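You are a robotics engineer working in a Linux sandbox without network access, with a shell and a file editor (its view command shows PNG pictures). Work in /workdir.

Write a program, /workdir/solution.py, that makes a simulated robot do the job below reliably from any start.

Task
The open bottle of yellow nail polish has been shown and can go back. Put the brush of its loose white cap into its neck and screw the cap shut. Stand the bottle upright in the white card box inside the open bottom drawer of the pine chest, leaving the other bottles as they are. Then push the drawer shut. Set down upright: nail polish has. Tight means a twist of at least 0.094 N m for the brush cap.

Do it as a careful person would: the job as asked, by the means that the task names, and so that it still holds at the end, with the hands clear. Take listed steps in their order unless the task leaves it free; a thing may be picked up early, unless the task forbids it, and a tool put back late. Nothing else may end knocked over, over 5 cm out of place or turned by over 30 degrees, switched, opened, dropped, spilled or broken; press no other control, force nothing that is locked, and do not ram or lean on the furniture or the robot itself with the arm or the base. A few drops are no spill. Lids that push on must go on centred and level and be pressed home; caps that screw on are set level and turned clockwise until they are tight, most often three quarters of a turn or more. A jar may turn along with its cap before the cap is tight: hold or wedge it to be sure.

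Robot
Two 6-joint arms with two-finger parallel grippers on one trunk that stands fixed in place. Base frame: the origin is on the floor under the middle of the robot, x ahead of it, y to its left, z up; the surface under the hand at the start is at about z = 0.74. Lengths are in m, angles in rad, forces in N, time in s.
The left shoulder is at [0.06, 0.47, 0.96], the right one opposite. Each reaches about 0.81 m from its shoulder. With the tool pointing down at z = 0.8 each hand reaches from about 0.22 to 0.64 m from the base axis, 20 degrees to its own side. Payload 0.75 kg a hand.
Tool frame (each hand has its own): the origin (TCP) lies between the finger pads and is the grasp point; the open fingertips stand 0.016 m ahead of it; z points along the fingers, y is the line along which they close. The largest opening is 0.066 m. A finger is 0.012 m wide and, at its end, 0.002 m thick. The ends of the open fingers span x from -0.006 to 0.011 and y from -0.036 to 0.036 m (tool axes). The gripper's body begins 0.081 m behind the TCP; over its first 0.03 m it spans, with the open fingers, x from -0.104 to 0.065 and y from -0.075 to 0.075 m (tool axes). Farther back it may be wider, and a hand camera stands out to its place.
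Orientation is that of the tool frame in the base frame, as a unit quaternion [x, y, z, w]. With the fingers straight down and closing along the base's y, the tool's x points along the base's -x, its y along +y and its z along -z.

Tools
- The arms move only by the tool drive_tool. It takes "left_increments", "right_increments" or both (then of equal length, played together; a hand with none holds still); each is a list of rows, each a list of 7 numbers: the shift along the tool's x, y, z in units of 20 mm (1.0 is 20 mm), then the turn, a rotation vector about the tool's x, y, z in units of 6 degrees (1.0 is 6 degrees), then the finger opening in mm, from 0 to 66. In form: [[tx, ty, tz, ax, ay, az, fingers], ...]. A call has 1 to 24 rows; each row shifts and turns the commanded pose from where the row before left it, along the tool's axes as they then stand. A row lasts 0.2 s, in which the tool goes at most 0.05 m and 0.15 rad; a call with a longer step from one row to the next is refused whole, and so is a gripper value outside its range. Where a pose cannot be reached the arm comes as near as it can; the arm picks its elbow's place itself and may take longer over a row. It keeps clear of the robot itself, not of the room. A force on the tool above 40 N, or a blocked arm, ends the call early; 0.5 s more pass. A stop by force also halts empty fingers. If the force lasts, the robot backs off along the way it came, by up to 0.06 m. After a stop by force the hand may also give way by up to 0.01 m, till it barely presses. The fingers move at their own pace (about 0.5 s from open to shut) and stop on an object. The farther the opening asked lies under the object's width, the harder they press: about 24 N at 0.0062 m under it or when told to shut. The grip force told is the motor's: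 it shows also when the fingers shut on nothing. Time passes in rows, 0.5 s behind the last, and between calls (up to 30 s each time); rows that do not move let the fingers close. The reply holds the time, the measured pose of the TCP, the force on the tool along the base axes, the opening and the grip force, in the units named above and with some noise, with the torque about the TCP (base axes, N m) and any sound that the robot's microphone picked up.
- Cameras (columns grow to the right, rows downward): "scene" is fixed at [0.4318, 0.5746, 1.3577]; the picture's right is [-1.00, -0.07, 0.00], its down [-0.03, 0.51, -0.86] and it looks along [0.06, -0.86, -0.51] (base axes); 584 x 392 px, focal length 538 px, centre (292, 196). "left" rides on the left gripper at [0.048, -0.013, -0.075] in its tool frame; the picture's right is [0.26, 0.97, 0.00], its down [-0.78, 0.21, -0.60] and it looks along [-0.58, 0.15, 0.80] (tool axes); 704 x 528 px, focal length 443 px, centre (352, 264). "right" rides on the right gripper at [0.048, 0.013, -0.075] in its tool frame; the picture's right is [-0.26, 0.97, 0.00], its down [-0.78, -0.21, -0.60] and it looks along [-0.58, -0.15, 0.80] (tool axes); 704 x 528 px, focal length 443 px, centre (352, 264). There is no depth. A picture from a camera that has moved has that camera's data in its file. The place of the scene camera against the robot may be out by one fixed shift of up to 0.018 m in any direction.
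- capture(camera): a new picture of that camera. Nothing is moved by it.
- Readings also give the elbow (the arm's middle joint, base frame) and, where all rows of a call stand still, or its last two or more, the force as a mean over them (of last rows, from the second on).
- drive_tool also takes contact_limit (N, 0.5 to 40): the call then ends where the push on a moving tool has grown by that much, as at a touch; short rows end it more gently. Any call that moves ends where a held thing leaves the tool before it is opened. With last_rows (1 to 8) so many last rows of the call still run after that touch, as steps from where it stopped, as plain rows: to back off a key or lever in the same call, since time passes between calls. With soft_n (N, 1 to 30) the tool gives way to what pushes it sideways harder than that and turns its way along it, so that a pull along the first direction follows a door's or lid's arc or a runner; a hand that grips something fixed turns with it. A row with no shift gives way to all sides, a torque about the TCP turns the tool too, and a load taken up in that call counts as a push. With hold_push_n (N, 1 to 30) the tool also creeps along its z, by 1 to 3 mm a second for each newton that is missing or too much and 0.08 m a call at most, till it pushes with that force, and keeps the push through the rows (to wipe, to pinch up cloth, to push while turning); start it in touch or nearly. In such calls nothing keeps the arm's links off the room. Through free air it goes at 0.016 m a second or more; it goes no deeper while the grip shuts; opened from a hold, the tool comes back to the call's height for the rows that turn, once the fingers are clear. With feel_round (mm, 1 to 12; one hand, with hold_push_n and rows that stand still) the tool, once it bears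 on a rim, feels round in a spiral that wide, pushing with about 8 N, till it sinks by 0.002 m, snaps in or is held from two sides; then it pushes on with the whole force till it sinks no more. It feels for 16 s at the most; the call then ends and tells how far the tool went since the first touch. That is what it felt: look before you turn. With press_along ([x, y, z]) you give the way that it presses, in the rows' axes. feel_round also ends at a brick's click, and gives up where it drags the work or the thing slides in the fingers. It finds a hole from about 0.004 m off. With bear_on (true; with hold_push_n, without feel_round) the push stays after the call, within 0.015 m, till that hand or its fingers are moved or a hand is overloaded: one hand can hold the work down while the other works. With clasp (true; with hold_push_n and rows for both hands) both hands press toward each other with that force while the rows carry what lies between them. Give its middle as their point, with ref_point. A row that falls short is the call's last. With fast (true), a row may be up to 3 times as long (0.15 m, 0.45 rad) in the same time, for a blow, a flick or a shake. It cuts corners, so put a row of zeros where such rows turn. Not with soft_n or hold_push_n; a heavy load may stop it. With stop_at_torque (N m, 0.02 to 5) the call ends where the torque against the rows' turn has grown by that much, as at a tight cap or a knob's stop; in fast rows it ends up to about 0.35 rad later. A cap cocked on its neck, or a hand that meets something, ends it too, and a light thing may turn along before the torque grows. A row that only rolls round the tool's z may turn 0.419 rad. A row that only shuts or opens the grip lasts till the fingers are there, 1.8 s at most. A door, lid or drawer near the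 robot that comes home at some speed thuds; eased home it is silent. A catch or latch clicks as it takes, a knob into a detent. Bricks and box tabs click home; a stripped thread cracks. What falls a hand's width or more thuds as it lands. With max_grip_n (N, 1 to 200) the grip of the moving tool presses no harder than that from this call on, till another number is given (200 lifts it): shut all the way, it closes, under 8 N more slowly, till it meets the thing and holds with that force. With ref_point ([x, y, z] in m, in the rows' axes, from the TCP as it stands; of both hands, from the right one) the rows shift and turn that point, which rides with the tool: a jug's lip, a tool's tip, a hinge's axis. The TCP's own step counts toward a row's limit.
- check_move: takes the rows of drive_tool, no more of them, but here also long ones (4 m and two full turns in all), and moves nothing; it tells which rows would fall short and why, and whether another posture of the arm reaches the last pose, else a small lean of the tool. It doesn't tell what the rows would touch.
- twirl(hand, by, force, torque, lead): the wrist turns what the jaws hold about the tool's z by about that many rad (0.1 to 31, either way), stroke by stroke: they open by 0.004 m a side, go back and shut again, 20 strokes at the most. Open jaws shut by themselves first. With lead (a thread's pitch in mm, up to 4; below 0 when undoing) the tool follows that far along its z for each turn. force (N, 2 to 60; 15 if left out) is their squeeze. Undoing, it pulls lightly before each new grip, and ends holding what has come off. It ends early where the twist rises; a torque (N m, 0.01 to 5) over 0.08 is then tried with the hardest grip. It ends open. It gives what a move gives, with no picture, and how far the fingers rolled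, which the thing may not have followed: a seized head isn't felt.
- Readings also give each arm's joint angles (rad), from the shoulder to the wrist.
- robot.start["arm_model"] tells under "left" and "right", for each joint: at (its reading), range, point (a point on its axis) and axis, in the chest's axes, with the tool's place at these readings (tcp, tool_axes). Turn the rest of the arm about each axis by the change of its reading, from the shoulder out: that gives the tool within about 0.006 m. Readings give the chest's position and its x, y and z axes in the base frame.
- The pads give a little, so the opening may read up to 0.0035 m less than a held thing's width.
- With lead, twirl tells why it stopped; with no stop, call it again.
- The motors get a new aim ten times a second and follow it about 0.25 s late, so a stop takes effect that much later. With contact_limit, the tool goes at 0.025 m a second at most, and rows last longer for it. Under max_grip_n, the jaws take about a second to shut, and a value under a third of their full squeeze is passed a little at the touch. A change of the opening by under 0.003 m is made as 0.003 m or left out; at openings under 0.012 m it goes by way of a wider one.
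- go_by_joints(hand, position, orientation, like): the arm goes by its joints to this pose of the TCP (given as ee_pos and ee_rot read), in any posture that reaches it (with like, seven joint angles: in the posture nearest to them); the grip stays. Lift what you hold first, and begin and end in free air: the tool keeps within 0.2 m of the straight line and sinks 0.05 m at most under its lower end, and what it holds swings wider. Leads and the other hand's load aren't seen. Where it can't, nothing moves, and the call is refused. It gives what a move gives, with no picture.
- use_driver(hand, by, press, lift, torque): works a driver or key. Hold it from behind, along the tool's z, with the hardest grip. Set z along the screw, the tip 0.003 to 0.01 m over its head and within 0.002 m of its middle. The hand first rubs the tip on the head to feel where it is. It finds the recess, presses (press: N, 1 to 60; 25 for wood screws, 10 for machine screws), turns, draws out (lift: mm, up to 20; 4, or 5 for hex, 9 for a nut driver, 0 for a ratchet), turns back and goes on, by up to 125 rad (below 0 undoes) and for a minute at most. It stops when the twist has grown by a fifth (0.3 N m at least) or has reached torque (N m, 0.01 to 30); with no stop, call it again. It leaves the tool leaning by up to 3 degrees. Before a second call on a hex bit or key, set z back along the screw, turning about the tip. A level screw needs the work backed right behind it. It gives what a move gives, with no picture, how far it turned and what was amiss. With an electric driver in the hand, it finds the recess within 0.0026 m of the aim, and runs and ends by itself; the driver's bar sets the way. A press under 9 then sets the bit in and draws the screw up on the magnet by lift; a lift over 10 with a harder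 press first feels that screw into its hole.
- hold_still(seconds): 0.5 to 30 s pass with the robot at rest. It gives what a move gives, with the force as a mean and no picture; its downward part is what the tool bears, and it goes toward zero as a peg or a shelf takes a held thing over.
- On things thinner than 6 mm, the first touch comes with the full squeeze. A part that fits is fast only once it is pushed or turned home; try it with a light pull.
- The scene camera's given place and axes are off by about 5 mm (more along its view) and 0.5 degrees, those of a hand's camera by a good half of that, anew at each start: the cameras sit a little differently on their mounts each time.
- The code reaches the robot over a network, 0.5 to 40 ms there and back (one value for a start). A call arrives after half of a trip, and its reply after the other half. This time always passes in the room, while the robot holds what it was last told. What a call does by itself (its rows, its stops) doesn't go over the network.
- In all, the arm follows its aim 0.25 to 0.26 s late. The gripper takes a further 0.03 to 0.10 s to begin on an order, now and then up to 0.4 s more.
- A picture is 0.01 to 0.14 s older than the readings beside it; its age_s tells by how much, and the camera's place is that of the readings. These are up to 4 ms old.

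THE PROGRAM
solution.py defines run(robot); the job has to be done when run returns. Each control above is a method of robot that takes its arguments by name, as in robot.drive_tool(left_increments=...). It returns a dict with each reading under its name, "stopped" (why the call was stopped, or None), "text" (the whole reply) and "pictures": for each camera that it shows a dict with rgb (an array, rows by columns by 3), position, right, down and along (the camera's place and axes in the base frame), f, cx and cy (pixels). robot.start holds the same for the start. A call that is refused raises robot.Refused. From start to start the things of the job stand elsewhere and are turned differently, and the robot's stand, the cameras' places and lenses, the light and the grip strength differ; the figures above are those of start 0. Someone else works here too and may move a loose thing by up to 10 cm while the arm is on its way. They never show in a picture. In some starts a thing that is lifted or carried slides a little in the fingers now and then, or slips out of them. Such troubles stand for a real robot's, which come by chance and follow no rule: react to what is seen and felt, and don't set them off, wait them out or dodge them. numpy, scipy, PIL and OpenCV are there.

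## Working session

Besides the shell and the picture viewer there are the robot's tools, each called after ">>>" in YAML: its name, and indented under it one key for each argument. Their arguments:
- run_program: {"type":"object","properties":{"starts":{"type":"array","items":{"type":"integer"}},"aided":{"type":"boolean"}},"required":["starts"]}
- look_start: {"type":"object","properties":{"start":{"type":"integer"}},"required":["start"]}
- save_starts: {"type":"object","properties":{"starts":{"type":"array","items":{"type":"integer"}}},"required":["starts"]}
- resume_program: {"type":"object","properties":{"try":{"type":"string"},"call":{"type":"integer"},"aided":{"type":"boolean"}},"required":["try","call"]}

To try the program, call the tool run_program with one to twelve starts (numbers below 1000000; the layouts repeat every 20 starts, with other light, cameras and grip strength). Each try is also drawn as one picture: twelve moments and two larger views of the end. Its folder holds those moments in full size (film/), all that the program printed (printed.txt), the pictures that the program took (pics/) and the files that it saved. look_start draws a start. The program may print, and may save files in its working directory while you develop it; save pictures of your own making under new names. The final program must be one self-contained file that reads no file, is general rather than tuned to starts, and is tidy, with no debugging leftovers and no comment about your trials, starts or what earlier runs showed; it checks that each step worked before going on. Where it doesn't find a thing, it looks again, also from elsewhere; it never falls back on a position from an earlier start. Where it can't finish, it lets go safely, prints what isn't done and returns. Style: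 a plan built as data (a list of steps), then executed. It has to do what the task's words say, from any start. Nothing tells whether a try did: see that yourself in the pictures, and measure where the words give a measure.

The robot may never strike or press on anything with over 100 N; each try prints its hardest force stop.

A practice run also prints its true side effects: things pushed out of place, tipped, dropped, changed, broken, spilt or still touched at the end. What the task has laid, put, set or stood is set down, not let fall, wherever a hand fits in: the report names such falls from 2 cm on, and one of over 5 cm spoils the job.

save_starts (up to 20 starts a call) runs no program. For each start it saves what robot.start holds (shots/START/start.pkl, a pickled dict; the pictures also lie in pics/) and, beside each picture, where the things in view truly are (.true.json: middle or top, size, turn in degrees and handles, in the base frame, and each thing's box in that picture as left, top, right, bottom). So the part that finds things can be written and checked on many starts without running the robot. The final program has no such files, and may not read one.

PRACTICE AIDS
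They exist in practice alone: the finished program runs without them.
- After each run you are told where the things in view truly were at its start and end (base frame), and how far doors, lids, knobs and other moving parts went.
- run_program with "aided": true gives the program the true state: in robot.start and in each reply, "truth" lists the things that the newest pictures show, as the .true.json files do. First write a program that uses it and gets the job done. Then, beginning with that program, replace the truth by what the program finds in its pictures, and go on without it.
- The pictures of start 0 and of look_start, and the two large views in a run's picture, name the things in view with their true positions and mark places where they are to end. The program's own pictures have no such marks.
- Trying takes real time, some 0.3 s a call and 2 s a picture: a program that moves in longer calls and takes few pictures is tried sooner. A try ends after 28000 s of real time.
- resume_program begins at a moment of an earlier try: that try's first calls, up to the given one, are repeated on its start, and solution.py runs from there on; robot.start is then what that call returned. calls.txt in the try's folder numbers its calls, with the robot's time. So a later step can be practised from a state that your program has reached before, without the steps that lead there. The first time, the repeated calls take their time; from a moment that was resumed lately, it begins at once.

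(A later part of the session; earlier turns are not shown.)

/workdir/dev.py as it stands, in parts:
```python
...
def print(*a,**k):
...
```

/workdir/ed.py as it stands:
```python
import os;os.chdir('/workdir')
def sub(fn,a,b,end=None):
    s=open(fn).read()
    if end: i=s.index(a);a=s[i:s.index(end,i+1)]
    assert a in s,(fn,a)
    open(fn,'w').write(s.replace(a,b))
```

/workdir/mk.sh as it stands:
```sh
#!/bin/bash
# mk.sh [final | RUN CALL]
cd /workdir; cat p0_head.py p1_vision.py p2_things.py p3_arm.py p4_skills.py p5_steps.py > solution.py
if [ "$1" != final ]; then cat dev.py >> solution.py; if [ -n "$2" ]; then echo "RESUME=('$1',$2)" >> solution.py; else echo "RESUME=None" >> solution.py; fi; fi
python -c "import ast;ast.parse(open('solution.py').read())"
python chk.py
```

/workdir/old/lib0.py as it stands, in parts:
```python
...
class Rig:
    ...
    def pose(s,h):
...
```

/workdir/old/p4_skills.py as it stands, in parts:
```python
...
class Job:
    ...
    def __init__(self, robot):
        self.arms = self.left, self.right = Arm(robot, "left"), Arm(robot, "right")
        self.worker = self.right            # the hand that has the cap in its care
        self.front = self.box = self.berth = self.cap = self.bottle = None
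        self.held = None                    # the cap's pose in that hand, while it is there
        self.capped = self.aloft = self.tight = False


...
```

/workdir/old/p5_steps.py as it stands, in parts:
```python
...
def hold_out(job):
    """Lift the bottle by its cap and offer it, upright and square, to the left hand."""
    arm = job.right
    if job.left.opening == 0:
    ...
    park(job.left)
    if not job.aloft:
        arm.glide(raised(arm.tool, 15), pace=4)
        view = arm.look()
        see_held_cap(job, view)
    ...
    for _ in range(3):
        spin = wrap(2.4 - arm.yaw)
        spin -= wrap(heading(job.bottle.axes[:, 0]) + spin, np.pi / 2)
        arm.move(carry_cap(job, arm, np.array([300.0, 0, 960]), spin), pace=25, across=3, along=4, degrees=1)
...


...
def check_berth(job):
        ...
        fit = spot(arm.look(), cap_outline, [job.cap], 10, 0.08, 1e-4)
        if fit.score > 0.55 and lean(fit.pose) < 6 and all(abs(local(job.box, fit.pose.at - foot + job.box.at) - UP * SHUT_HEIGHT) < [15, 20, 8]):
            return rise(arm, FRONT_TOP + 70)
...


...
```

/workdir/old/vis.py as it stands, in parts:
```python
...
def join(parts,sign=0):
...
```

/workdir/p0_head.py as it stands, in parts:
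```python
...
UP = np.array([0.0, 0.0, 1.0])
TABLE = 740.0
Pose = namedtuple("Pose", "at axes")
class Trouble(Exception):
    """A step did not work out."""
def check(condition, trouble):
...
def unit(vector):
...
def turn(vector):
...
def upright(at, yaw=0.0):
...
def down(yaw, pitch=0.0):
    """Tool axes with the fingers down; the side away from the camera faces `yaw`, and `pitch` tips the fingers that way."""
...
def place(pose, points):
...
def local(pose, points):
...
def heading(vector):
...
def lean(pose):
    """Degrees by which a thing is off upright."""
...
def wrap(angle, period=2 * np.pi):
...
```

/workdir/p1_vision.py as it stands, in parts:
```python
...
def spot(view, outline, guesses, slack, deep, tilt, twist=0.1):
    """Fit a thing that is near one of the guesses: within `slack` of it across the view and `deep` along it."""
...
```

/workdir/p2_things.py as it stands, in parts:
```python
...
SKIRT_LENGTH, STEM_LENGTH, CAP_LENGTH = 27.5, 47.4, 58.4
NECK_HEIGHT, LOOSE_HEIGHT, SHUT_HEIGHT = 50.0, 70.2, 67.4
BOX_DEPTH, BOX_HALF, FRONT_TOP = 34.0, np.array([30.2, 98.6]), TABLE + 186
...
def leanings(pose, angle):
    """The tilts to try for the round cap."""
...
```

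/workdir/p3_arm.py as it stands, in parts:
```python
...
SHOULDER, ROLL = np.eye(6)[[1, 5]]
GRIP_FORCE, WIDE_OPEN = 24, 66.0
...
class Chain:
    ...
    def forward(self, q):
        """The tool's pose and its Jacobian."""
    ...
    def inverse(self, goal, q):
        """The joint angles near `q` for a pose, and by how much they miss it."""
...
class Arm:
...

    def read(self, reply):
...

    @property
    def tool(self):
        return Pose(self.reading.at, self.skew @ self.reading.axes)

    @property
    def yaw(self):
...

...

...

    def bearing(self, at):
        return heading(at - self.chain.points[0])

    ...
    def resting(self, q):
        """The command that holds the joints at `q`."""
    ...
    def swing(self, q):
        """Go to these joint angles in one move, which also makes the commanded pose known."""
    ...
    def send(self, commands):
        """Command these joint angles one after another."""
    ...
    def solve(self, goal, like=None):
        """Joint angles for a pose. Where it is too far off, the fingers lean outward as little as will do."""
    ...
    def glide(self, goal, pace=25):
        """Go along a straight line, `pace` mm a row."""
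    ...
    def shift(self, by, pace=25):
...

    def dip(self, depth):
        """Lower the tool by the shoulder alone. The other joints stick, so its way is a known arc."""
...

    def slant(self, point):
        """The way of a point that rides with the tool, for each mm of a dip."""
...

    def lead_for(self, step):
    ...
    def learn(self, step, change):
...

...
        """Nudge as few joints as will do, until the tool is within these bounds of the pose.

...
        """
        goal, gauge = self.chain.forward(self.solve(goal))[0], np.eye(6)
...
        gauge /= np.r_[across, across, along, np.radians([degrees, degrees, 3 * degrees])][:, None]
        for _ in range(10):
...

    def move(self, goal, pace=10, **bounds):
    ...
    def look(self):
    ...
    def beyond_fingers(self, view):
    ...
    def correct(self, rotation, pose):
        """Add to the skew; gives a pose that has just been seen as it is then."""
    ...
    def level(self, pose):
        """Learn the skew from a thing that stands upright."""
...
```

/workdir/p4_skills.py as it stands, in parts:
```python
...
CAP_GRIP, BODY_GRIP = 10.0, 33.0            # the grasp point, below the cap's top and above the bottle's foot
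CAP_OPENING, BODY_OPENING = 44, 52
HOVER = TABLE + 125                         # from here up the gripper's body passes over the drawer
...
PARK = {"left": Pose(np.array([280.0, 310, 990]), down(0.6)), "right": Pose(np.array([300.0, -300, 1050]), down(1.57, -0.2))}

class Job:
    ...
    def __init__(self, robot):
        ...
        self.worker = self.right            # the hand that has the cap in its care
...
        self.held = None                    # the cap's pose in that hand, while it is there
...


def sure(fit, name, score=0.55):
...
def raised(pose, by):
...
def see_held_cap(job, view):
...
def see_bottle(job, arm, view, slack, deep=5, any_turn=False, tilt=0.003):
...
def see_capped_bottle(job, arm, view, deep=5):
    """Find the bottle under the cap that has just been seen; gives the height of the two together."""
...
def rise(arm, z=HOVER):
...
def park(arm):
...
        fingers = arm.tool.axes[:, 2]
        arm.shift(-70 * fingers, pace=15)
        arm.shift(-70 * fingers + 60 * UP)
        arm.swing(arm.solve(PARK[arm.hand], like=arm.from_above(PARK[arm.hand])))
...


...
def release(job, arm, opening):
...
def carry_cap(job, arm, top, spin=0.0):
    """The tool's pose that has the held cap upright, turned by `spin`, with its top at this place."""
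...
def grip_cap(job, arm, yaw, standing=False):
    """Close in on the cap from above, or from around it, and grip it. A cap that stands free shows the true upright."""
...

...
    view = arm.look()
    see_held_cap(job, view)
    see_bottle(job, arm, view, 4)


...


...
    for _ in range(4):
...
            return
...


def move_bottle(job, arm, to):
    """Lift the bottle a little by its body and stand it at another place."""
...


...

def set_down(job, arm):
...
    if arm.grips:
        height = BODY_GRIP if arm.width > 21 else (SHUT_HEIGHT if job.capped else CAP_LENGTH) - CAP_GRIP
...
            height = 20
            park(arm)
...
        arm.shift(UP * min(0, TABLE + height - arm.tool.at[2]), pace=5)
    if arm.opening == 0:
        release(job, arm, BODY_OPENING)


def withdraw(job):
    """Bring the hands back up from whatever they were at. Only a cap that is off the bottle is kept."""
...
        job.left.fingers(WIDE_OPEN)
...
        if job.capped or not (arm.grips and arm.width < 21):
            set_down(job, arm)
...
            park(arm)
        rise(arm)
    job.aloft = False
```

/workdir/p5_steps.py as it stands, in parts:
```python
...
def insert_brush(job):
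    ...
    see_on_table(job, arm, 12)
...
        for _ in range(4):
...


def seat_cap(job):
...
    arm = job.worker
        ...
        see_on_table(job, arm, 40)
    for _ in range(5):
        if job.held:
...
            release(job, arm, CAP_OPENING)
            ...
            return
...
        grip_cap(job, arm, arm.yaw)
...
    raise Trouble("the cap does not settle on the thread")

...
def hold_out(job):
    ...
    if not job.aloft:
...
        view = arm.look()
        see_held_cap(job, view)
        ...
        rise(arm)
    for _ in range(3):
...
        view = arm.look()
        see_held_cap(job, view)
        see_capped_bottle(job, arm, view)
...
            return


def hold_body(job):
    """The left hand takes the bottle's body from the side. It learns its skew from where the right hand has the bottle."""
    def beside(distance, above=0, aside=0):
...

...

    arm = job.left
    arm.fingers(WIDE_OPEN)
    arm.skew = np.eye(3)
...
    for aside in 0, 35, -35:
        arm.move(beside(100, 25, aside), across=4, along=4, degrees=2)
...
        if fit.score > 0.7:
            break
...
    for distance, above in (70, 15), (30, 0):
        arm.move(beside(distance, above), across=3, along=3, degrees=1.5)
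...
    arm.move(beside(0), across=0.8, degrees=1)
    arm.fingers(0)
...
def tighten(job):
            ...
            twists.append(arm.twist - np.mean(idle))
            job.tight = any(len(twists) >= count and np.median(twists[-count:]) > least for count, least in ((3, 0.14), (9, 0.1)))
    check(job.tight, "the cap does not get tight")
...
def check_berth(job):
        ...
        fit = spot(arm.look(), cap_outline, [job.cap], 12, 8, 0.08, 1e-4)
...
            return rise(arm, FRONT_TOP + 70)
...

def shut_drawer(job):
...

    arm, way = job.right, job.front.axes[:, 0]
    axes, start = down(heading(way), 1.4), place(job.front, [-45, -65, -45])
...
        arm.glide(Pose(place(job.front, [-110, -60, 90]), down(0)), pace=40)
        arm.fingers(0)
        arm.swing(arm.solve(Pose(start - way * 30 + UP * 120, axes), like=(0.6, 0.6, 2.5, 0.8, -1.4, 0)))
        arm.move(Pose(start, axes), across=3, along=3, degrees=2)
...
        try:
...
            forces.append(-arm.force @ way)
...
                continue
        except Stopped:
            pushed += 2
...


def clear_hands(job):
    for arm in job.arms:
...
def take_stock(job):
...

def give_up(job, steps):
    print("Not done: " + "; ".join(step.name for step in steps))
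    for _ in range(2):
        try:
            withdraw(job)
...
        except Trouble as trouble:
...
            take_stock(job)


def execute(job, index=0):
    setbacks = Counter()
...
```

View /workdir/v/a.png

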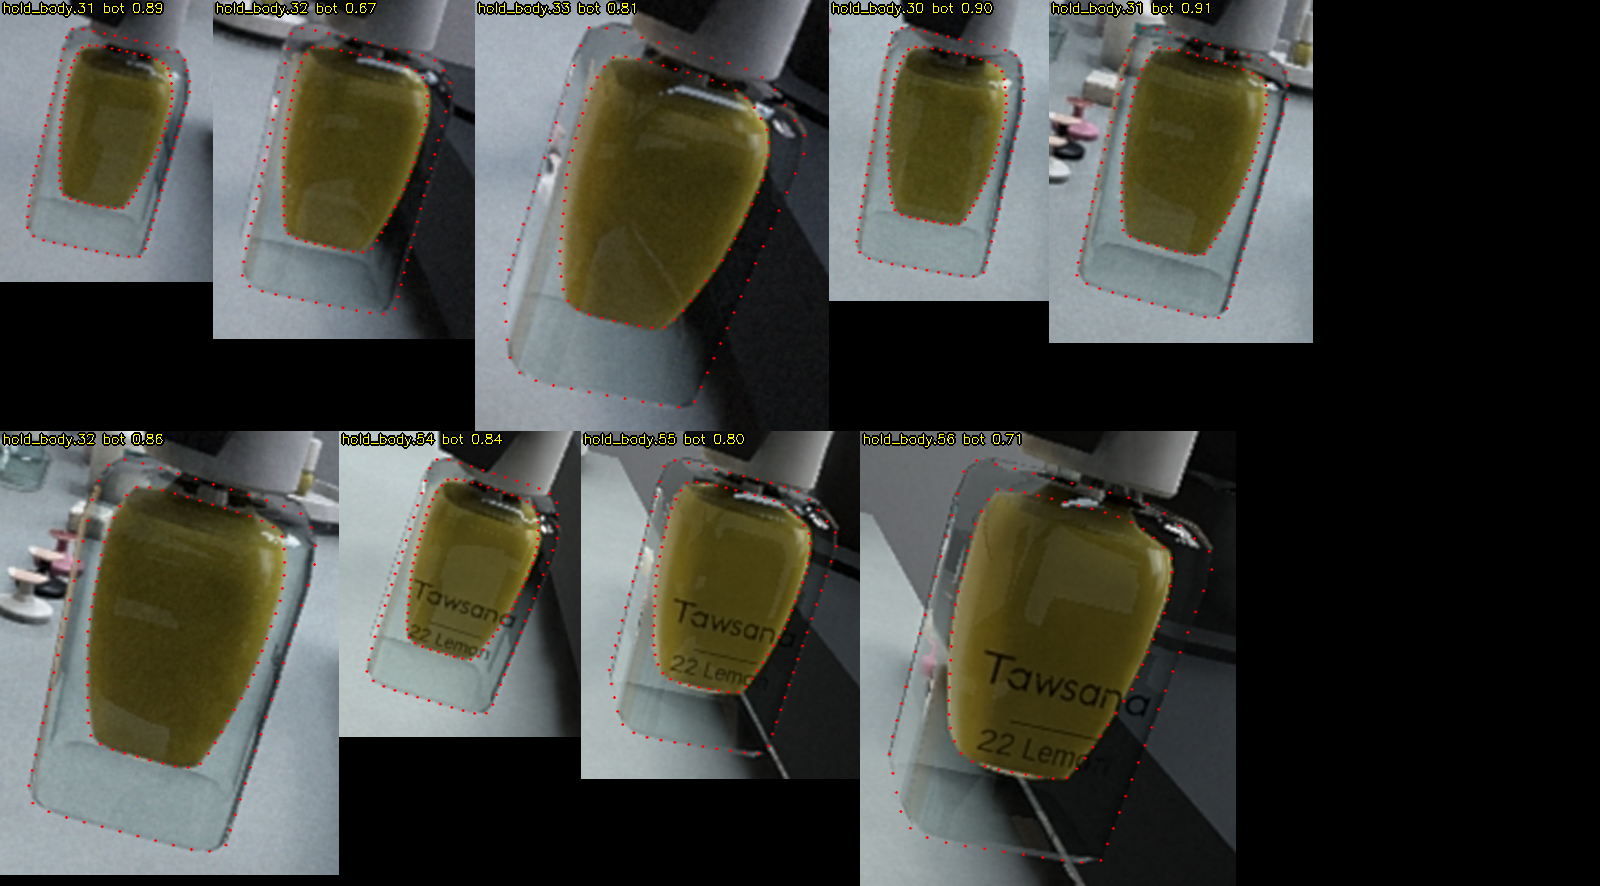

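```bash
cd /workdir && python - <<'EOF'
from ed import *
f='p3_arm.py'
sub(f,'    def dip(','''    def dip(self, depth):
        """Lower the tool by the shoulder alone. The other joints stick, so its way is a known arc."""
        q, step = self.q, SHOULDER * depth / self.distance(self.reading.at)
        others = self.chain.inverse(self.aim, q)[0]
        path = [q + step * part + self.lead_for(step) for part in (0, 0.25, 0.5, 0.75, 1, 1, 1)] + [self.resting(q + step)]
        self.send([np.where(SHOULDER, command, others) for command in path])
        self.learn(step, 0.5 * np.clip(q + step - self.q, -self.PLAY, self.PLAY))

''','    def slant(')
sub(f,'    def settle(','''    def settle(self, goal, across=0.5, along=1.5, degrees=0.7, beyond=0.0, way=-UP):
        """Nudge as few joints as will do, until the tool is within these bounds of the pose.

        The bounds are for the point `beyond` the grasp point, and across and along a `way` down.
        """
        goal, gauge = self.chain.forward(self.solve(goal))[0], np.eye(6)
        gauge[:3, 3:] = np.cross(np.eye(3), goal.axes[:, 2] * beyond).T
        gauge[:2] += np.outer(way[:2], gauge[2])
''','        gauge /= ')
f='p4_skills.py'
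sub(f,'def pass_rim(','''def see_both(job, arm):
    view = arm.look()
    see_held_cap(job, view)
    see_bottle(job, arm, view, 4)


def over_rim(job, length):
    """From the middle of the neck's rim to the point of the cap that is `length` below its top."""
    return place(job.cap, [0, 0, -length]) - place(job.bottle, [0, 0, NECK_HEIGHT])


def line_up(job, arm, length, way, allowed):
    """Bring that point of the held cap just over the rim, so that it goes in on this way down, unless it is in already."""
    for _ in range(4):
        apart = over_rim(job, length)
        print('  gate', length, apart, 'miss', (apart + way * apart[2])[:2])
        if apart[2] < -1.2 or (apart[2] < 4.5 and np.linalg.norm(apart + way * apart[2]) < allowed):
            return
        top = place(job.bottle, [0, 0, NECK_HEIGHT]) - 2.5 * way + UP * length
        arm.move(carry_cap(job, arm, top), pace=4, across=0.7 * allowed, along=1.8, degrees=1, beyond=length - CAP_GRIP, way=way)
        see_both(job, arm)


''','def move_bottle')
sub(f,'def set_down(','''def set_down(job, arm):
    """Lower whatever a hand holds onto the table, a lifted bottle where it stood before, and let go."""
    if arm.grips:
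        height = BODY_GRIP if arm.width > 21 else (SHUT_HEIGHT if job.capped else CAP_LENGTH) - CAP_GRIP
        if arm.tool.axes[2, 2] > -0.5:
            height = 20
            park(arm)
        if job.stood is not None:
            rise(arm, FRONT_TOP + 80)
            arm.glide(Pose(np.array([*job.stood[:2], FRONT_TOP + 80]), down(arm.yaw)))
            job.stood = None
        arm.shift(UP * min(0, TABLE + height - arm.tool.at[2]), pace=5)
    if arm.opening == 0:
        release(job, arm, BODY_OPENING)


def withdraw(job):
    """Bring the hands back up from whatever they were at. Only a cap that is off the bottle is kept."""
    if job.left.grips and job.right.grips:
        job.left.fingers(WIDE_OPEN)
    for arm in sorted(job.arms, key=lambda arm: arm.grips):
        if job.capped or not (arm.grips and arm.width < 21):
            set_down(job, arm)
        if arm.tool.axes[2, 2] > -0.5 or job.stood is not None:
            park(arm)
        rise(arm)
    job.stood = None
@@@''') if 0 else None
s=open(f).read();i=s.index('def set_down(')
s=s[:i]+'''def set_down(job, arm):
    """Lower whatever a hand holds onto the table, a lifted bottle where it stood before, and let go."""
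    if arm.grips:
        height = BODY_GRIP if arm.width > 21 else (SHUT_HEIGHT if job.capped else CAP_LENGTH) - CAP_GRIP
        if arm.sideways:
            height = 20
            park(arm)
        if job.aloft:
            rise(arm, FRONT_TOP + 80)
            arm.glide(Pose(np.array([*job.stood[:2], FRONT_TOP + 80]), down(arm.yaw)))
        arm.shift(UP * min(0, TABLE + height - arm.tool.at[2]), pace=5)
    if arm.opening == 0:
        release(job, arm, BODY_OPENING)


def withdraw(job):
    """Bring the hands back up from whatever they were at. Only a cap that is off the bottle is kept."""
    if job.left.grips and job.right.grips:
        job.left.fingers(WIDE_OPEN)
    for arm in sorted(job.arms, key=lambda arm: arm.grips):
        if job.capped or not (arm.grips and arm.width < 21):
            set_down(job, arm)
        if arm.sideways or job.aloft:
            park(arm)
        rise(arm)
    job.aloft = False
'''
s=s.replace('''    fingers = arm.tool.axes[:, 2]
    if fingers[2] > -0.5:
''','''    if arm.sideways:
        fingers = arm.tool.axes[:, 2]
''').replace('self.front = self.box = self.berth = self.cap = self.bottle = None','self.front = self.box = self.berth = self.cap = self.bottle = self.stood = None')
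s=s.replace('''PARK = {''','''OFFER, SIDE = np.array([300.0, 0, 980]), 1.4      # where the left hand is offered the bottle, and the side it comes from
PARK = {''')
open(f,'w').write(s)
sub('p3_arm.py','''    def bearing(self''','''    @property
    def sideways(self):
        return self.reading.axes[2, 2] > -0.5

    def bearing(self''')
f='p5_steps.py'
sub(f,'''    pass_rim(job, arm, CAP_LENGTH, 0.9)''','''    for length in CAP_LENGTH, STEM_LENGTH:
        for _ in range(4):
            if over_rim(job, length)[2] > -1.2:
                line_up(job, arm, length, arm.slant(job.bottle.at + UP * NECK_HEIGHT), 0.7)
                arm.dip(over_rim(job, length)[2].clip(0) + 4.5)
                see_both(job, arm)
                print('  gate dipped', length, over_rim(job, length))
        check(over_rim(job, length)[2] < -1.2, "the brush catches on the neck")


''','def seat_cap')
sub(f,'''    """Lower the cap over the neck and let it settle on the thread. If it has lodged higher up, take it again."""''','''    """Hold the cap right over the neck and let it slide onto the thread. If it lodges higher up, take it again."""''')
sub(f,'''    for _ in range(3):
        if job.held:
            pass_rim(job, arm, SKIRT_LENGTH, 0.45)''','''    for _ in range(5):
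        if job.held:
            line_up(job, arm, SKIRT_LENGTH, -UP, 0.5)
            print('  gate drop', over_rim(job, SKIRT_LENGTH))''')
sub(f,'''        grip_cap(job, arm, arm.yaw)
        see_held_cap(job, arm.look())
    raise''','''        print('Lodged', cap.at, lean(cap))
        grip_cap(job, arm, arm.yaw)
        see_both(job, arm)
    raise''')
sub(f,'''        arm.glide(raised(arm.tool, 15), pace=4)
''','''        job.stood = arm.tool.at
        arm.move(raised(arm.tool, 15), pace=4, across=5, along=4, degrees=2)
''')
sub(f,'''        spin = wrap(2.4 - arm.yaw)
''','''        spin = wrap(2.3 - arm.yaw)
        spin -= wrap(heading(job.bottle.axes[:, 0]) + spin - SIDE, np.pi / 2)
        arm.move(carry_cap(job, arm, OFFER, spin), pace=25, across=3, along=4, degrees=1)
        view = arm.look()
        see_held_cap(job, view)
        see_capped_bottle(job, arm, view)
        if lean(job.cap) < 2.5 and abs(wrap(heading(job.bottle.axes[:, 0]) - SIDE, np.pi / 2)) < 0.1:
            return


def hold_body(job):
    """The left hand takes the bottle's body from the side. It learns its skew from where the right hand has the bottle."""
    def beside(distance, above=0, aside=0):
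        return Pose(place(upright(job.bottle.at, SIDE), [6 + distance, aside, 18 + above]), down(SIDE, -np.pi / 2))

    def sight(slack, deep, tilt):
        guesses = leanings(upright(job.bottle.at, SIDE), tilt)
        return spot(arm.beyond_fingers(arm.look()), body_outline, guesses, slack, deep, tilt)

    arm = job.left
    arm.fingers(WIDE_OPEN)
    arm.skew = np.eye(3)
    arm.swing(arm.solve(beside(140, 60), like=(0.4, 0.3, 2.2, -1.4, -1.4, -2.5)))
    for aside in 0, 35, -35:
        arm.move(beside(100, 25, aside), across=4, along=4, degrees=2)
        fit = sight(65, 20, 0.1)
        if fit.score > 0.7:
            break
    seen, wrist = sure(fit, "bottle"), place(arm.tool, [0, 0, -170])
    job.bottle = arm.correct(turn(np.cross(unit(seen.at - wrist), unit(job.bottle.at - wrist))), seen)
    for distance, above in (70, 15), (30, 0):
        arm.move(beside(distance, above), across=3, along=3, degrees=1.5)
        job.bottle = arm.level(sure(sight(14, 12, 0.06), "bottle"))
''','    arm.move(beside(0), across=0.8')
sub(f,'''len(twists) >= 9 and np.sort(twists[-9:])[3] > 0.094''','''any(len(twists) >= count and np.median(twists[-count:]) > least for count, least in ((3, 0.14), (9, 0.1)))''')
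sub(f,'def shut_drawer','''def shut_drawer(job):
    """Push on the front beside the knob, a little at a time, until it has held the hand up twice at the same place."""
    def push_to(places):
        path = [arm.chain.inverse(Pose(start + way * along, arm.skew.T @ axes), arm.q)[0] for along in places]
        arm.send([q + arm.lead_for(np.sign(path[-1] - path[0])) for q in path])
        return places[-1]

    arm, way = job.right, job.front.axes[:, 0]
    axes, start = down(heading(way), 1.4), place(job.front, [-45, -65, -45])
    if not arm.sideways:
        arm.glide(Pose(place(job.front, [-110, -60, 90]), down(0)), pace=40)
        arm.fingers(0)
        arm.swing(arm.solve(Pose(start - way * 30 + UP * 120, axes), like=(0.6, 0.6, 2.5, 0.8, -1.4, 0)))
        arm.move(Pose(start, axes), across=3, along=3, degrees=2)
    pushed, forces, stops = (arm.tool.at - start) @ way, [], [-np.inf]
    for _ in range(200):
        try:
            pushed = push_to(pushed + np.arange(1, 5) * (0.4 if pushed < stops[-1] + 4 else 0.8))
            forces.append(-arm.force @ way)
            if len(forces) < 30 or forces[-1] < np.median(forces[-20:]) + 5:
                continue
        except Stopped:
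            pushed += 2
        if pushed < stops[-1] + 4:
            return check(pushed > 100, "the drawer sticks")
        stops.append(pushed)
        pushed = push_to((arm.tool.at - start) @ way - np.arange(6))
    raise Trouble("the drawer does not come to its stop")


''','def clear_hands')
sub(f,'def give_up','''def give_up(job, steps):
    print("Not done: " + "; ".join(step.name for step in steps))
    for _ in range(2):
        try:
            withdraw(job)
            set_down(job, job.worker)
            return clear_hands(job)
        except Trouble as trouble:
            print(f"Could not let go: {trouble}")
            take_stock(job)


''','def execute')
sub(f,'''        if fit.score > 0.55 and lean(fit.pose) < 6 and all(abs(local(job.box, fit.pose.at - foot + job.box.at) - UP * SHUT_HEIGHT) < [15, 20, 8]):''','''        if fit.score > 0.6 and lean(fit.pose) < 6 and all(abs((fit.pose.at - job.cap.at) @ job.box.axes) < [15, 20, 8]):''')
EOF
./mk.sh
```

```text
(no output)
```

>>> run_program:
  starts: [105,116,108,109,110,113]
  aided: true

```text
start 105: the program ran to its end; ended at 380 s after 260 calls; force stops 6, the hardest at 40 N; side effects: none; picture: runs/027_start105/film.png
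truly, at the start (base frame, m): nail polish bottle middle [0.389, -0.05, 0.765], turned -116.0 degrees; white card box top [0.535, -0.152, 0.802], turned -93.0 degrees; bottom drawer middle [0.643, -0.198, 0.831], slid to 0.253 (shut 0.0, open 0.27); brush cap middle [0.33, 0.05, 0.769], turned -90.0 degrees; brush cap middle [0.517, -0.229, 0.84], turned -94.0 degrees; brush cap middle [0.552, -0.075, 0.84], turned -94.0 degrees; swatch plate middle [0.45, 0.09, 0.745], turned -90.0 degrees; brush cap middle [0.545, -0.221, 0.84], turned -94.0 degrees; nail polish bottle middle [0.517, -0.229, 0.827], turned -94.0 degrees; nail polish bottle middle [0.552, -0.075, 0.827], turned -94.0 degrees; brush cap middle [0.545, -0.312, 0.836], turned -60.0 degrees; nail polish bottle middle [0.545, -0.221, 0.827], turned -94.0 degrees; brush cap middle [0.592, -0.216, 0.843], turned -98.0 degrees; card box middle [0.535, -0.152, 0.818], turned -93.0 degrees; buffing block middle [0.53, 0.09, 0.752], turned -86.0 degrees; brush cap middle [0.595, -0.161, 0.843], turned -80.0 degrees
truly, at the end (base frame, m): nail polish bottle middle [0.518, -0.134, 0.827], turned 81.0 degrees; white card box top [0.519, -0.152, 0.802], turned -93.0 degrees; bottom drawer middle [0.627, -0.198, 0.831], slid to 0.2692 (shut 0.0, open 0.27); brush cap middle [0.518, -0.134, 0.84], turned 13.0 degrees; brush cap middle [0.529, -0.221, 0.84], turned -94.0 degrees; brush cap middle [0.501, -0.229, 0.84], turned -94.0 degrees; brush cap middle [0.579, -0.161, 0.843], turned -80.0 degrees; brush cap middle [0.576, -0.216, 0.843], turned -98.0 degrees; brush cap middle [0.589, -0.189, 0.843], turned -90.0 degrees; card box middle [0.519, -0.152, 0.818], turned -93.0 degrees; brush cap middle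 [0.536, -0.075, 0.84], turned -94.0 degrees; brush cap middle [0.594, -0.132, 0.843], turned -85.0 degrees; nail polish bottle middle [0.529, -0.221, 0.827], turned -94.0 degrees; nail polish bottle middle [0.501, -0.229, 0.827], turned -94.0 degrees; brush cap middle [0.585, -0.103, 0.843], turned -105.0 degrees; brush cap middle [0.573, -0.244, 0.833], turned -50.0 degrees
truly, parts that move: bottom drawer slides from 0 (shut) to 270 (open) mm: 253 at the start, 253 to 269.2 on the way, 269.2 at the end; dryer fan turns from 0 (shut) to 360 (open) degrees: 0 at the start, 0 to 0 on the way, 0 at the end
Could not hold the bottle with the left hand: the left hand's move was refused: it found no way there; nothing moved
STOP stopped in row 16 (right hand): the force on the tool passed its limit at 40 N (the readings are from after the stop); the commanded pose is now the measured one
Could not see that the bottle stands in the box: stopped in row 16 (right hand): the force on the tool passed its limit at 40 N (the readings are from after the stop); the commanded pose is now the measured one
STOP stopped in row 7 (right hand): the force on the tool passed its limit at 40 N (the readings are from after the stop); the commanded pose is now the measured one
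Could not see that the bottle stands in the box: stopped in row 7 (right hand): the force on the tool passed its limit at 40 N (the readings are from after the stop); the commanded pose is now the measured one
STOP stopped in row 5 (right hand): the force on the tool passed its limit at 40 N (the readings are from after the stop); the commanded pose is now the measured one
Could not see that the bottle stands in the box: stopped in row 5 (right hand): the force on the tool passed its limit at 40 N (the readings are from after the stop); the commanded pose is now the measured one
STOP stopped in row 5 (right hand): the force on the tool passed its limit at 40 N (the readings are from after the stop); the commanded pose is now the measured one
Could not see that the bottle stands in the box: stopped in row 5 (right hand): the force on the tool passed its limit at 40 N (the readings are from after the stop); the commanded pose is now the measured one
Not done: see that the bottle stands in the box; push the drawer shut; take the hands away
STOP stopped in row 5 (right hand): the force on the tool passed its limit at 40 N (the readings are from after the stop); the commanded pose is now the measured one
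Could not let go: stopped in row 5 (right hand): the force on the tool passed its limit at 40 N (the readings are from after the stop); the commanded pose is now the measured one
STOP stopped in row 4 (right hand): the force on the tool passed its limit at 40 N (the readings are from after the stop); the commanded pose is now the measured one
Could not let go: stopped in row 4 (right hand): the force on the tool passed its limit at 40 N (the readings are from after the stop); the commanded pose is now the measured one
END call 260 t 380.3

start 116: the program ran to its end; ended at 518 s after 333 calls; force stops 2, the hardest at 40 N; side effects: none; picture: runs/027_start116/film.png
truly, at the start (base frame, m): nail polish bottle middle [0.346, 0.025, 0.765], turned -104.0 degrees; white card box top [0.485, -0.202, 0.802], turned -93.0 degrees; bottom drawer middle [0.593, -0.248, 0.831], slid to 0.253 (shut 0.0, open 0.27); brush cap middle [0.467, -0.279, 0.84], turned -94.0 degrees; brush cap middle [0.28, 0.0, 0.769], turned -90.0 degrees; brush cap middle [0.495, -0.271, 0.84], turned -94.0 degrees; nail polish bottle middle [0.467, -0.279, 0.827], turned -94.0 degrees; brush cap middle [0.542, -0.266, 0.843], turned -98.0 degrees; brush cap middle [0.502, -0.125, 0.84], turned -94.0 degrees; brush cap middle [0.495, -0.362, 0.836], turned -60.0 degrees; brush cap middle [0.545, -0.211, 0.843], turned -80.0 degrees; nail polish bottle middle [0.495, -0.271, 0.827], turned -94.0 degrees; brush cap middle [0.555, -0.239, 0.843], turned -90.0 degrees; card box middle [0.485, -0.202, 0.818], turned -93.0 degrees; brush cap middle [0.539, -0.294, 0.833], turned -50.0 degrees; brush cap middle [0.531, -0.319, 0.833], turned -120.0 degrees
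truly, at the end (base frame, m): nail polish bottle middle [0.741, -0.184, 0.827], turned -101.0 degrees; bottom drawer middle [0.846, -0.248, 0.831], slid to -0.0 (shut 0.0, open 0.27); nail dryer middle [0.522, 0.24, 0.802], turned -90.0 degrees; practice nail middle [0.41, -0.5, 0.753], turned -90.0 degrees; brush cap middle [0.52, -0.495, 0.78], turned -90.0 degrees; swatch plate middle [0.4, 0.04, 0.745], turned -90.0 degrees; practice nail middle [0.41, -0.56, 0.753], turned -90.0 degrees; top coat bottle middle [0.52, -0.495, 0.765], turned -90.0 degrees; buffing block middle [0.48, 0.04, 0.752], turned -86.0 degrees; brush cap middle [0.59, -0.495, 0.78], turned -90.0 degrees
truly, parts that move: bottom drawer slides from 0 (shut) to 270 (open) mm: 253 at the start, -0 to 253 on the way, -0 at the end; mix key slides from 0 (shut) to 2 (open) mm: -0 at the start, -0 to -0 on the way, -0 at the end; dryer fan turns from 0 (shut) to 360 (open) degrees: 0 at the start, 0 to 0 on the way, 0 at the end; nail dryer switch turns from -11 (shut) to 11 (open) degrees: -11 at the start, -11 to -11 on the way, -11 at the end
STOP stopped in row 4 (right hand): the force on the tool passed its limit at 40 N (the readings are from after the stop); the commanded pose is now the measured one
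STOP stopped in row 4 (right hand): the force on the tool passed its limit at 40 N (the readings are from after the stop); the commanded pose is now the measured one
The bottle is shut tight and stands in the card box, and the drawer is shut.
END call 333 t 517.6

start 108: the program ran to its end; ended at 524 s after 355 calls; force stops 1, the hardest at 40 N; side effects: none; picture: runs/027_start108/film.png
truly, at the start (base frame, m): nail polish bottle middle [0.378, -0.119, 0.765], turned -52.0 degrees; white card box top [0.535, -0.202, 0.802], turned -93.0 degrees; bottom drawer middle [0.643, -0.248, 0.831], slid to 0.253 (shut 0.0, open 0.27); brush cap middle [0.33, 0.0, 0.769], turned -90.0 degrees; swatch plate middle [0.45, 0.04, 0.745], turned -90.0 degrees; buffing block middle [0.53, 0.04, 0.752], turned -86.0 degrees; brush cap middle [0.552, -0.125, 0.84], turned -94.0 degrees; nail polish bottle middle [0.552, -0.125, 0.827], turned -94.0 degrees; brush cap middle [0.616, -0.122, 0.843], turned -70.0 degrees; brush cap middle [0.601, -0.153, 0.843], turned -105.0 degrees; brush cap middle [0.517, -0.279, 0.84], turned -94.0 degrees; dryer fan middle [0.614, 0.24, 0.812], turned to 0.0 degrees (shut 0.0, open 360.0); nail dryer middle [0.572, 0.24, 0.802], turned -90.0 degrees; nail dryer switch middle [0.605, 0.19, 0.758], turned to -11.0 degrees (shut -11.0, open 11.0); nail polish bottle middle [0.616, -0.122, 0.824], turned -70.0 degrees; card box middle [0.535, -0.202, 0.818], turned -93.0 degrees
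truly, at the end (base frame, m): nail polish bottle middle [0.786, -0.186, 0.827], turned 170.0 degrees; bottom drawer middle [0.896, -0.248, 0.831], slid to -0.0 (shut 0.0, open 0.27); brush cap middle [0.46, 0.42, 0.779], turned -90.0 degrees; brush cap middle [0.49, 0.365, 0.779], turned -90.0 degrees; settled polish bottle middle [0.46, 0.42, 0.765], turned -90.0 degrees; settled polish bottle middle [0.49, 0.365, 0.765], turned -90.0 degrees; face cloth middle [0.302, 0.538, 0.743], its own corners [[0.18, 0.64, 0.744], [0.198, 0.424, 0.743], [0.417, 0.44, 0.743], [0.4, 0.657, 0.743]], 100% lying open; nail dryer middle [0.572, 0.24, 0.802], turned -90.0 degrees; mix key middle [0.573, 0.436, 0.78], slid to -0.0 (shut 0.0, open 0.002); practice nail middle [0.46, -0.5, 0.753], turned -90.0 degrees; swatch plate middle [0.45, 0.04, 0.745], turned -90.0 degrees; nail dryer switch middle [0.605, 0.19, 0.758], turned to -11.0 degrees (shut -11.0, open 11.0); practice nail middle [0.46, -0.56, 0.753], turned -90.0 degrees; mixer cup middle [0.632, 0.46, 0.796], turned to 0.0 degrees (shut 0.0, open 360.0); polish mixer middle [0.62, 0.46, 0.761], turned -90.0 degrees; buffing block middle [0.53, 0.04, 0.752], turned -86.0 degrees
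truly, parts that move: bottom drawer slides from 0 (shut) to 270 (open) mm: 253 at the start, -0 to 253 on the way, -0 at the end; dryer fan turns from 0 (shut) to 360 (open) degrees: 0 at the start, 0 to 0 on the way, 0 at the end; nail dryer switch turns from -11 (shut) to 11 (open) degrees: -11 at the start, -11 to -11 on the way, -11 at the end; mix key slides from 0 (shut) to 2 (open) mm: -0 at the start, -0 to -0 on the way, -0 at the end; mixer cup turns from 0 (shut) to 360 (open) degrees: 0 at the start, 0 to 0 on the way, 0 at the end
STOP stopped in row 4 (right hand): the force on the tool passed its limit at 40 N (the readings are from after the stop); the commanded pose is now the measured one
The bottle is shut tight and stands in the card box, and the drawer is shut.
END call 355 t 524.5

start 109: the program ran to its end; ended at 293 s after 258 calls; force stops 0; side effects: none; picture: runs/027_start109/film.png
truly, at the start (base frame, m): nail polish bottle middle [0.261, -0.003, 0.765], turned 45.0 degrees; white card box top [0.535, -0.202, 0.802], turned -93.0 degrees; bottom drawer middle [0.643, -0.248, 0.831], slid to 0.253 (shut 0.0, open 0.27); brush cap middle [0.33, 0.0, 0.769], turned -90.0 degrees; swatch plate middle [0.45, 0.04, 0.745], turned -90.0 degrees; brush cap middle [0.517, -0.279, 0.84], turned -94.0 degrees; brush cap middle [0.552, -0.125, 0.84], turned -94.0 degrees; brush cap middle [0.545, -0.271, 0.84], turned -94.0 degrees; buffing block middle [0.53, 0.04, 0.752], turned -86.0 degrees; nail polish bottle middle [0.517, -0.279, 0.827], turned -94.0 degrees; brush cap middle [0.545, -0.362, 0.836], turned -60.0 degrees; brush cap middle [0.592, -0.266, 0.843], turned -98.0 degrees; nail polish bottle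 middle [0.545, -0.271, 0.827], turned -94.0 degrees; brush cap middle [0.581, -0.319, 0.833], turned -120.0 degrees; brush cap middle [0.589, -0.294, 0.833], turned -50.0 degrees; brush cap middle [0.595, -0.211, 0.843], turned -80.0 degrees
truly, at the end (base frame, m): nail polish bottle middle [0.217, 0.063, 0.765], turned 46.0 degrees; white card box top [0.535, -0.202, 0.802], turned -93.0 degrees; bottom drawer middle [0.643, -0.248, 0.831], slid to 0.253 (shut 0.0, open 0.27); brush cap middle [0.217, 0.063, 0.781], turned -45.0 degrees; swatch plate middle [0.45, 0.04, 0.745], turned -90.0 degrees; brush cap middle [0.46, 0.42, 0.779], turned -90.0 degrees; brush cap middle [0.49, 0.365, 0.779], turned -90.0 degrees; settled polish bottle middle [0.46, 0.42, 0.765], turned -90.0 degrees; buffing block middle [0.53, 0.04, 0.752], turned -86.0 degrees; settled polish bottle middle [0.49, 0.365, 0.765], turned -90.0 degrees; face cloth middle [0.302, 0.538, 0.743], its own corners [[0.18, 0.64, 0.744], [0.198, 0.424, 0.743], [0.417, 0.44, 0.743], [0.4, 0.657, 0.743]], 100% lying open; brush cap middle [0.552, -0.125, 0.84], turned -94.0 degrees; nail dryer middle [0.572, 0.24, 0.802], turned -90.0 degrees; mix key middle [0.573, 0.436, 0.78], slid to -0.0 (shut 0.0, open 0.002); card box middle [0.535, -0.202, 0.818], turned -93.0 degrees; mixer cup middle [0.632, 0.46, 0.796], turned to 0.0 degrees (shut 0.0, open 360.0)
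truly, parts that move: bottom drawer slides from 0 (shut) to 270 (open) mm: 253 at the start, 253 to 253 on the way, 253 at the end; mix key slides from 0 (shut) to 2 (open) mm: -0 at the start, -0 to -0 on the way, -0 at the end; mixer cup turns from 0 (shut) to 360 (open) degrees: 0 at the start, 0 to 0 on the way, 0 at the end
Could not put the brush into the neck: the bottle is not seen where it should be
Lodged [ 2.   1.2 77.9] 3.9036424869629993
Could not make room around the bottle: the right hand does not follow
Could not find the bottle and its cap: the right hand's move was refused: it found no way there; nothing moved
Could not find the bottle and its cap: the right hand's move was refused: it found no way there; nothing moved
Could not find the bottle and its cap: the right hand's move was refused: it found no way there; nothing moved
Could not find the bottle and its cap: the right hand's move was refused: it found no way there; nothing moved
Not done: find the bottle and its cap; bring the bottle within reach; pick up the cap; put the brush into the neck; set the cap on the neck; make room around the bottle; screw the cap down; lift the bottle; hold the bottle with the left hand; tighten the cap; take the bottle back; stand the bottle in the card box; see that the bottle stands in the box; push the drawer shut; take the hands away
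Could not let go: the right hand's move was refused: it found no way there; nothing moved
Could not let go: the right hand's move was refused: it found no way there; nothing moved
END call 258 t 293.0

start 110: the program ran to its end; ended at 435 s after 263 calls; force stops 0; side effects: polish lemon tipped; picture: runs/027_start110/film.png
truly, at the start (base frame, m): nail polish bottle middle [0.351, 0.004, 0.765], turned -72.0 degrees; bottom drawer middle [0.593, -0.248, 0.831], slid to 0.253 (shut 0.0, open 0.27); brush cap middle [0.467, -0.279, 0.84], turned -94.0 degrees; brush cap middle [0.495, -0.271, 0.84], turned -94.0 degrees; brush cap middle [0.495, -0.362, 0.836], turned -60.0 degrees; nail polish bottle middle [0.467, -0.279, 0.827], turned -94.0 degrees; brush cap middle [0.542, -0.266, 0.843], turned -98.0 degrees; brush cap middle [0.531, -0.319, 0.833], turned -120.0 degrees; nail polish bottle middle [0.495, -0.271, 0.827], turned -94.0 degrees; brush cap middle [0.539, -0.294, 0.833], turned -50.0 degrees; brush cap middle [0.555, -0.239, 0.843], turned -90.0 degrees; brush cap middle [0.545, -0.211, 0.843], turned -80.0 degrees; brush cap middle [0.557, -0.313, 0.833], turned -90.0 degrees; nail polish bottle middle [0.495, -0.362, 0.823], turned -60.0 degrees; brush cap middle [0.544, -0.362, 0.833], turned -90.0 degrees; card box middle [0.485, -0.202, 0.818], turned -93.0 degrees
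truly, at the end (base frame, m): nail polish bottle middle [0.351, 0.028, 0.753], turned 146.0 degrees; bottom drawer middle [0.593, -0.248, 0.831], slid to 0.253 (shut 0.0, open 0.27); brush cap middle [0.467, -0.279, 0.84], turned -94.0 degrees; brush cap middle [0.495, -0.271, 0.84], turned -94.0 degrees; nail polish bottle middle [0.467, -0.279, 0.827], turned -94.0 degrees; brush cap middle [0.495, -0.362, 0.836], turned -60.0 degrees; nail polish bottle middle [0.495, -0.271, 0.827], turned -94.0 degrees; brush cap middle [0.531, -0.319, 0.833], turned -120.0 degrees; nail polish bottle middle [0.495, -0.362, 0.823], turned -60.0 degrees; brush cap middle [0.542, -0.266, 0.843], turned -98.0 degrees; brush cap middle [0.539, -0.294, 0.833], turned -50.0 degrees; card box middle [0.485, -0.202, 0.818], turned -93.0 degrees; brush cap middle [0.544, -0.362, 0.833], turned -90.0 degrees; brush cap middle [0.545, -0.211, 0.843], turned -80.0 degrees; brush cap middle [0.555, -0.239, 0.843], turned -90.0 degrees; brush cap middle [0.557, -0.313, 0.833], turned -90.0 degrees
truly, parts that move: bottom drawer slides from 0 (shut) to 270 (open) mm: 253 at the start, 253 to 253 on the way, 253 at the end; mix key slides from 0 (shut) to 2 (open) mm: -0 at the start, -0 to -0 on the way, -0 at the end; dryer fan turns from 0 (shut) to 360 (open) degrees: 0 at the start, 0 to 0 on the way, 0 at the end; nail dryer switch turns from -11 (shut) to 11 (open) degrees: -11 at the start, -11 to -11 on the way, -11 at the end
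Lodged [ 2.6  0.8 78.1] 4.695188410407668
STOP stopped in row 6 (right hand): the held thing left the tool; the commanded pose is now the measured one
Could not lift the bottle: stopped in row 6 (right hand): the held thing left the tool; the commanded pose is now the measured one
Could not find the bottle and its cap: the cap is not seen where it should be
Could not find the bottle and its cap: the cap is not seen where it should be
Could not find the bottle and its cap: the cap is not seen where it should be
Could not find the bottle and its cap: the cap is not seen where it should be
Not done: find the bottle and its cap; bring the bottle within reach; pick up the cap; put the brush into the neck; set the cap on the neck; make room around the bottle; screw the cap down; lift the bottle; hold the bottle with the left hand; tighten the cap; take the bottle back; stand the bottle in the card box; see that the bottle stands in the box; push the drawer shut; take the hands away
END call 263 t 435.1

start 113: the program ran to its end; ended at 454 s after 308 calls; force stops 0; side effects: none; picture: runs/027_start113/film.png
truly, at the start (base frame, m): nail polish bottle middle [0.29, -0.136, 0.765], turned -179.0 degrees; white card box top [0.535, -0.252, 0.802], turned -93.0 degrees; bottom drawer middle [0.643, -0.298, 0.831], slid to 0.253 (shut 0.0, open 0.27); brush cap middle [0.33, -0.05, 0.769], turned -90.0 degrees; swatch plate middle [0.45, -0.01, 0.745], turned -90.0 degrees; buffing block middle [0.53, -0.01, 0.752], turned -86.0 degrees; brush cap middle [0.517, -0.329, 0.84], turned -94.0 degrees; brush cap middle [0.552, -0.175, 0.84], turned -94.0 degrees; brush cap middle [0.545, -0.321, 0.84], turned -94.0 degrees; nail polish bottle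 middle [0.517, -0.329, 0.827], turned -94.0 degrees; card box middle [0.535, -0.252, 0.818], turned -93.0 degrees; brush cap middle [0.545, -0.412, 0.836], turned -60.0 degrees; nail polish bottle middle [0.545, -0.321, 0.827], turned -94.0 degrees; brush cap middle [0.592, -0.316, 0.843], turned -98.0 degrees; brush cap middle [0.595, -0.261, 0.843], turned -80.0 degrees; brush cap middle [0.616, -0.172, 0.843], turned -70.0 degrees
truly, at the end (base frame, m): nail polish bottle middle [0.792, -0.234, 0.827], turned 80.0 degrees; bottom drawer middle [0.896, -0.298, 0.831], slid to -0.0 (shut 0.0, open 0.27); nail dryer middle [0.572, 0.19, 0.802], turned -90.0 degrees; practice nail middle [0.46, -0.55, 0.753], turned -90.0 degrees; nail dryer switch middle [0.605, 0.14, 0.758], turned to -11.0 degrees (shut -11.0, open 11.0); swatch plate middle [0.45, -0.01, 0.745], turned -90.0 degrees; brush cap middle [0.57, -0.545, 0.78], turned -90.0 degrees
truly, parts that move: bottom drawer slides from 0 (shut) to 270 (open) mm: 253 at the start, -0 to 253 on the way, -0 at the end; mix key slides from 0 (shut) to 2 (open) mm: -0 at the start, -0 to -0 on the way, -0 at the end; nail dryer switch turns from -11 (shut) to 11 (open) degrees: -11 at the start, -11 to -11 on the way, -11 at the end; dryer fan turns from 0 (shut) to 360 (open) degrees: 0 at the start, 0 to 0 on the way, 0 at the end
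The bottle is shut tight and stands in the card box, and the drawer is shut.
END call 308 t 454.5
```

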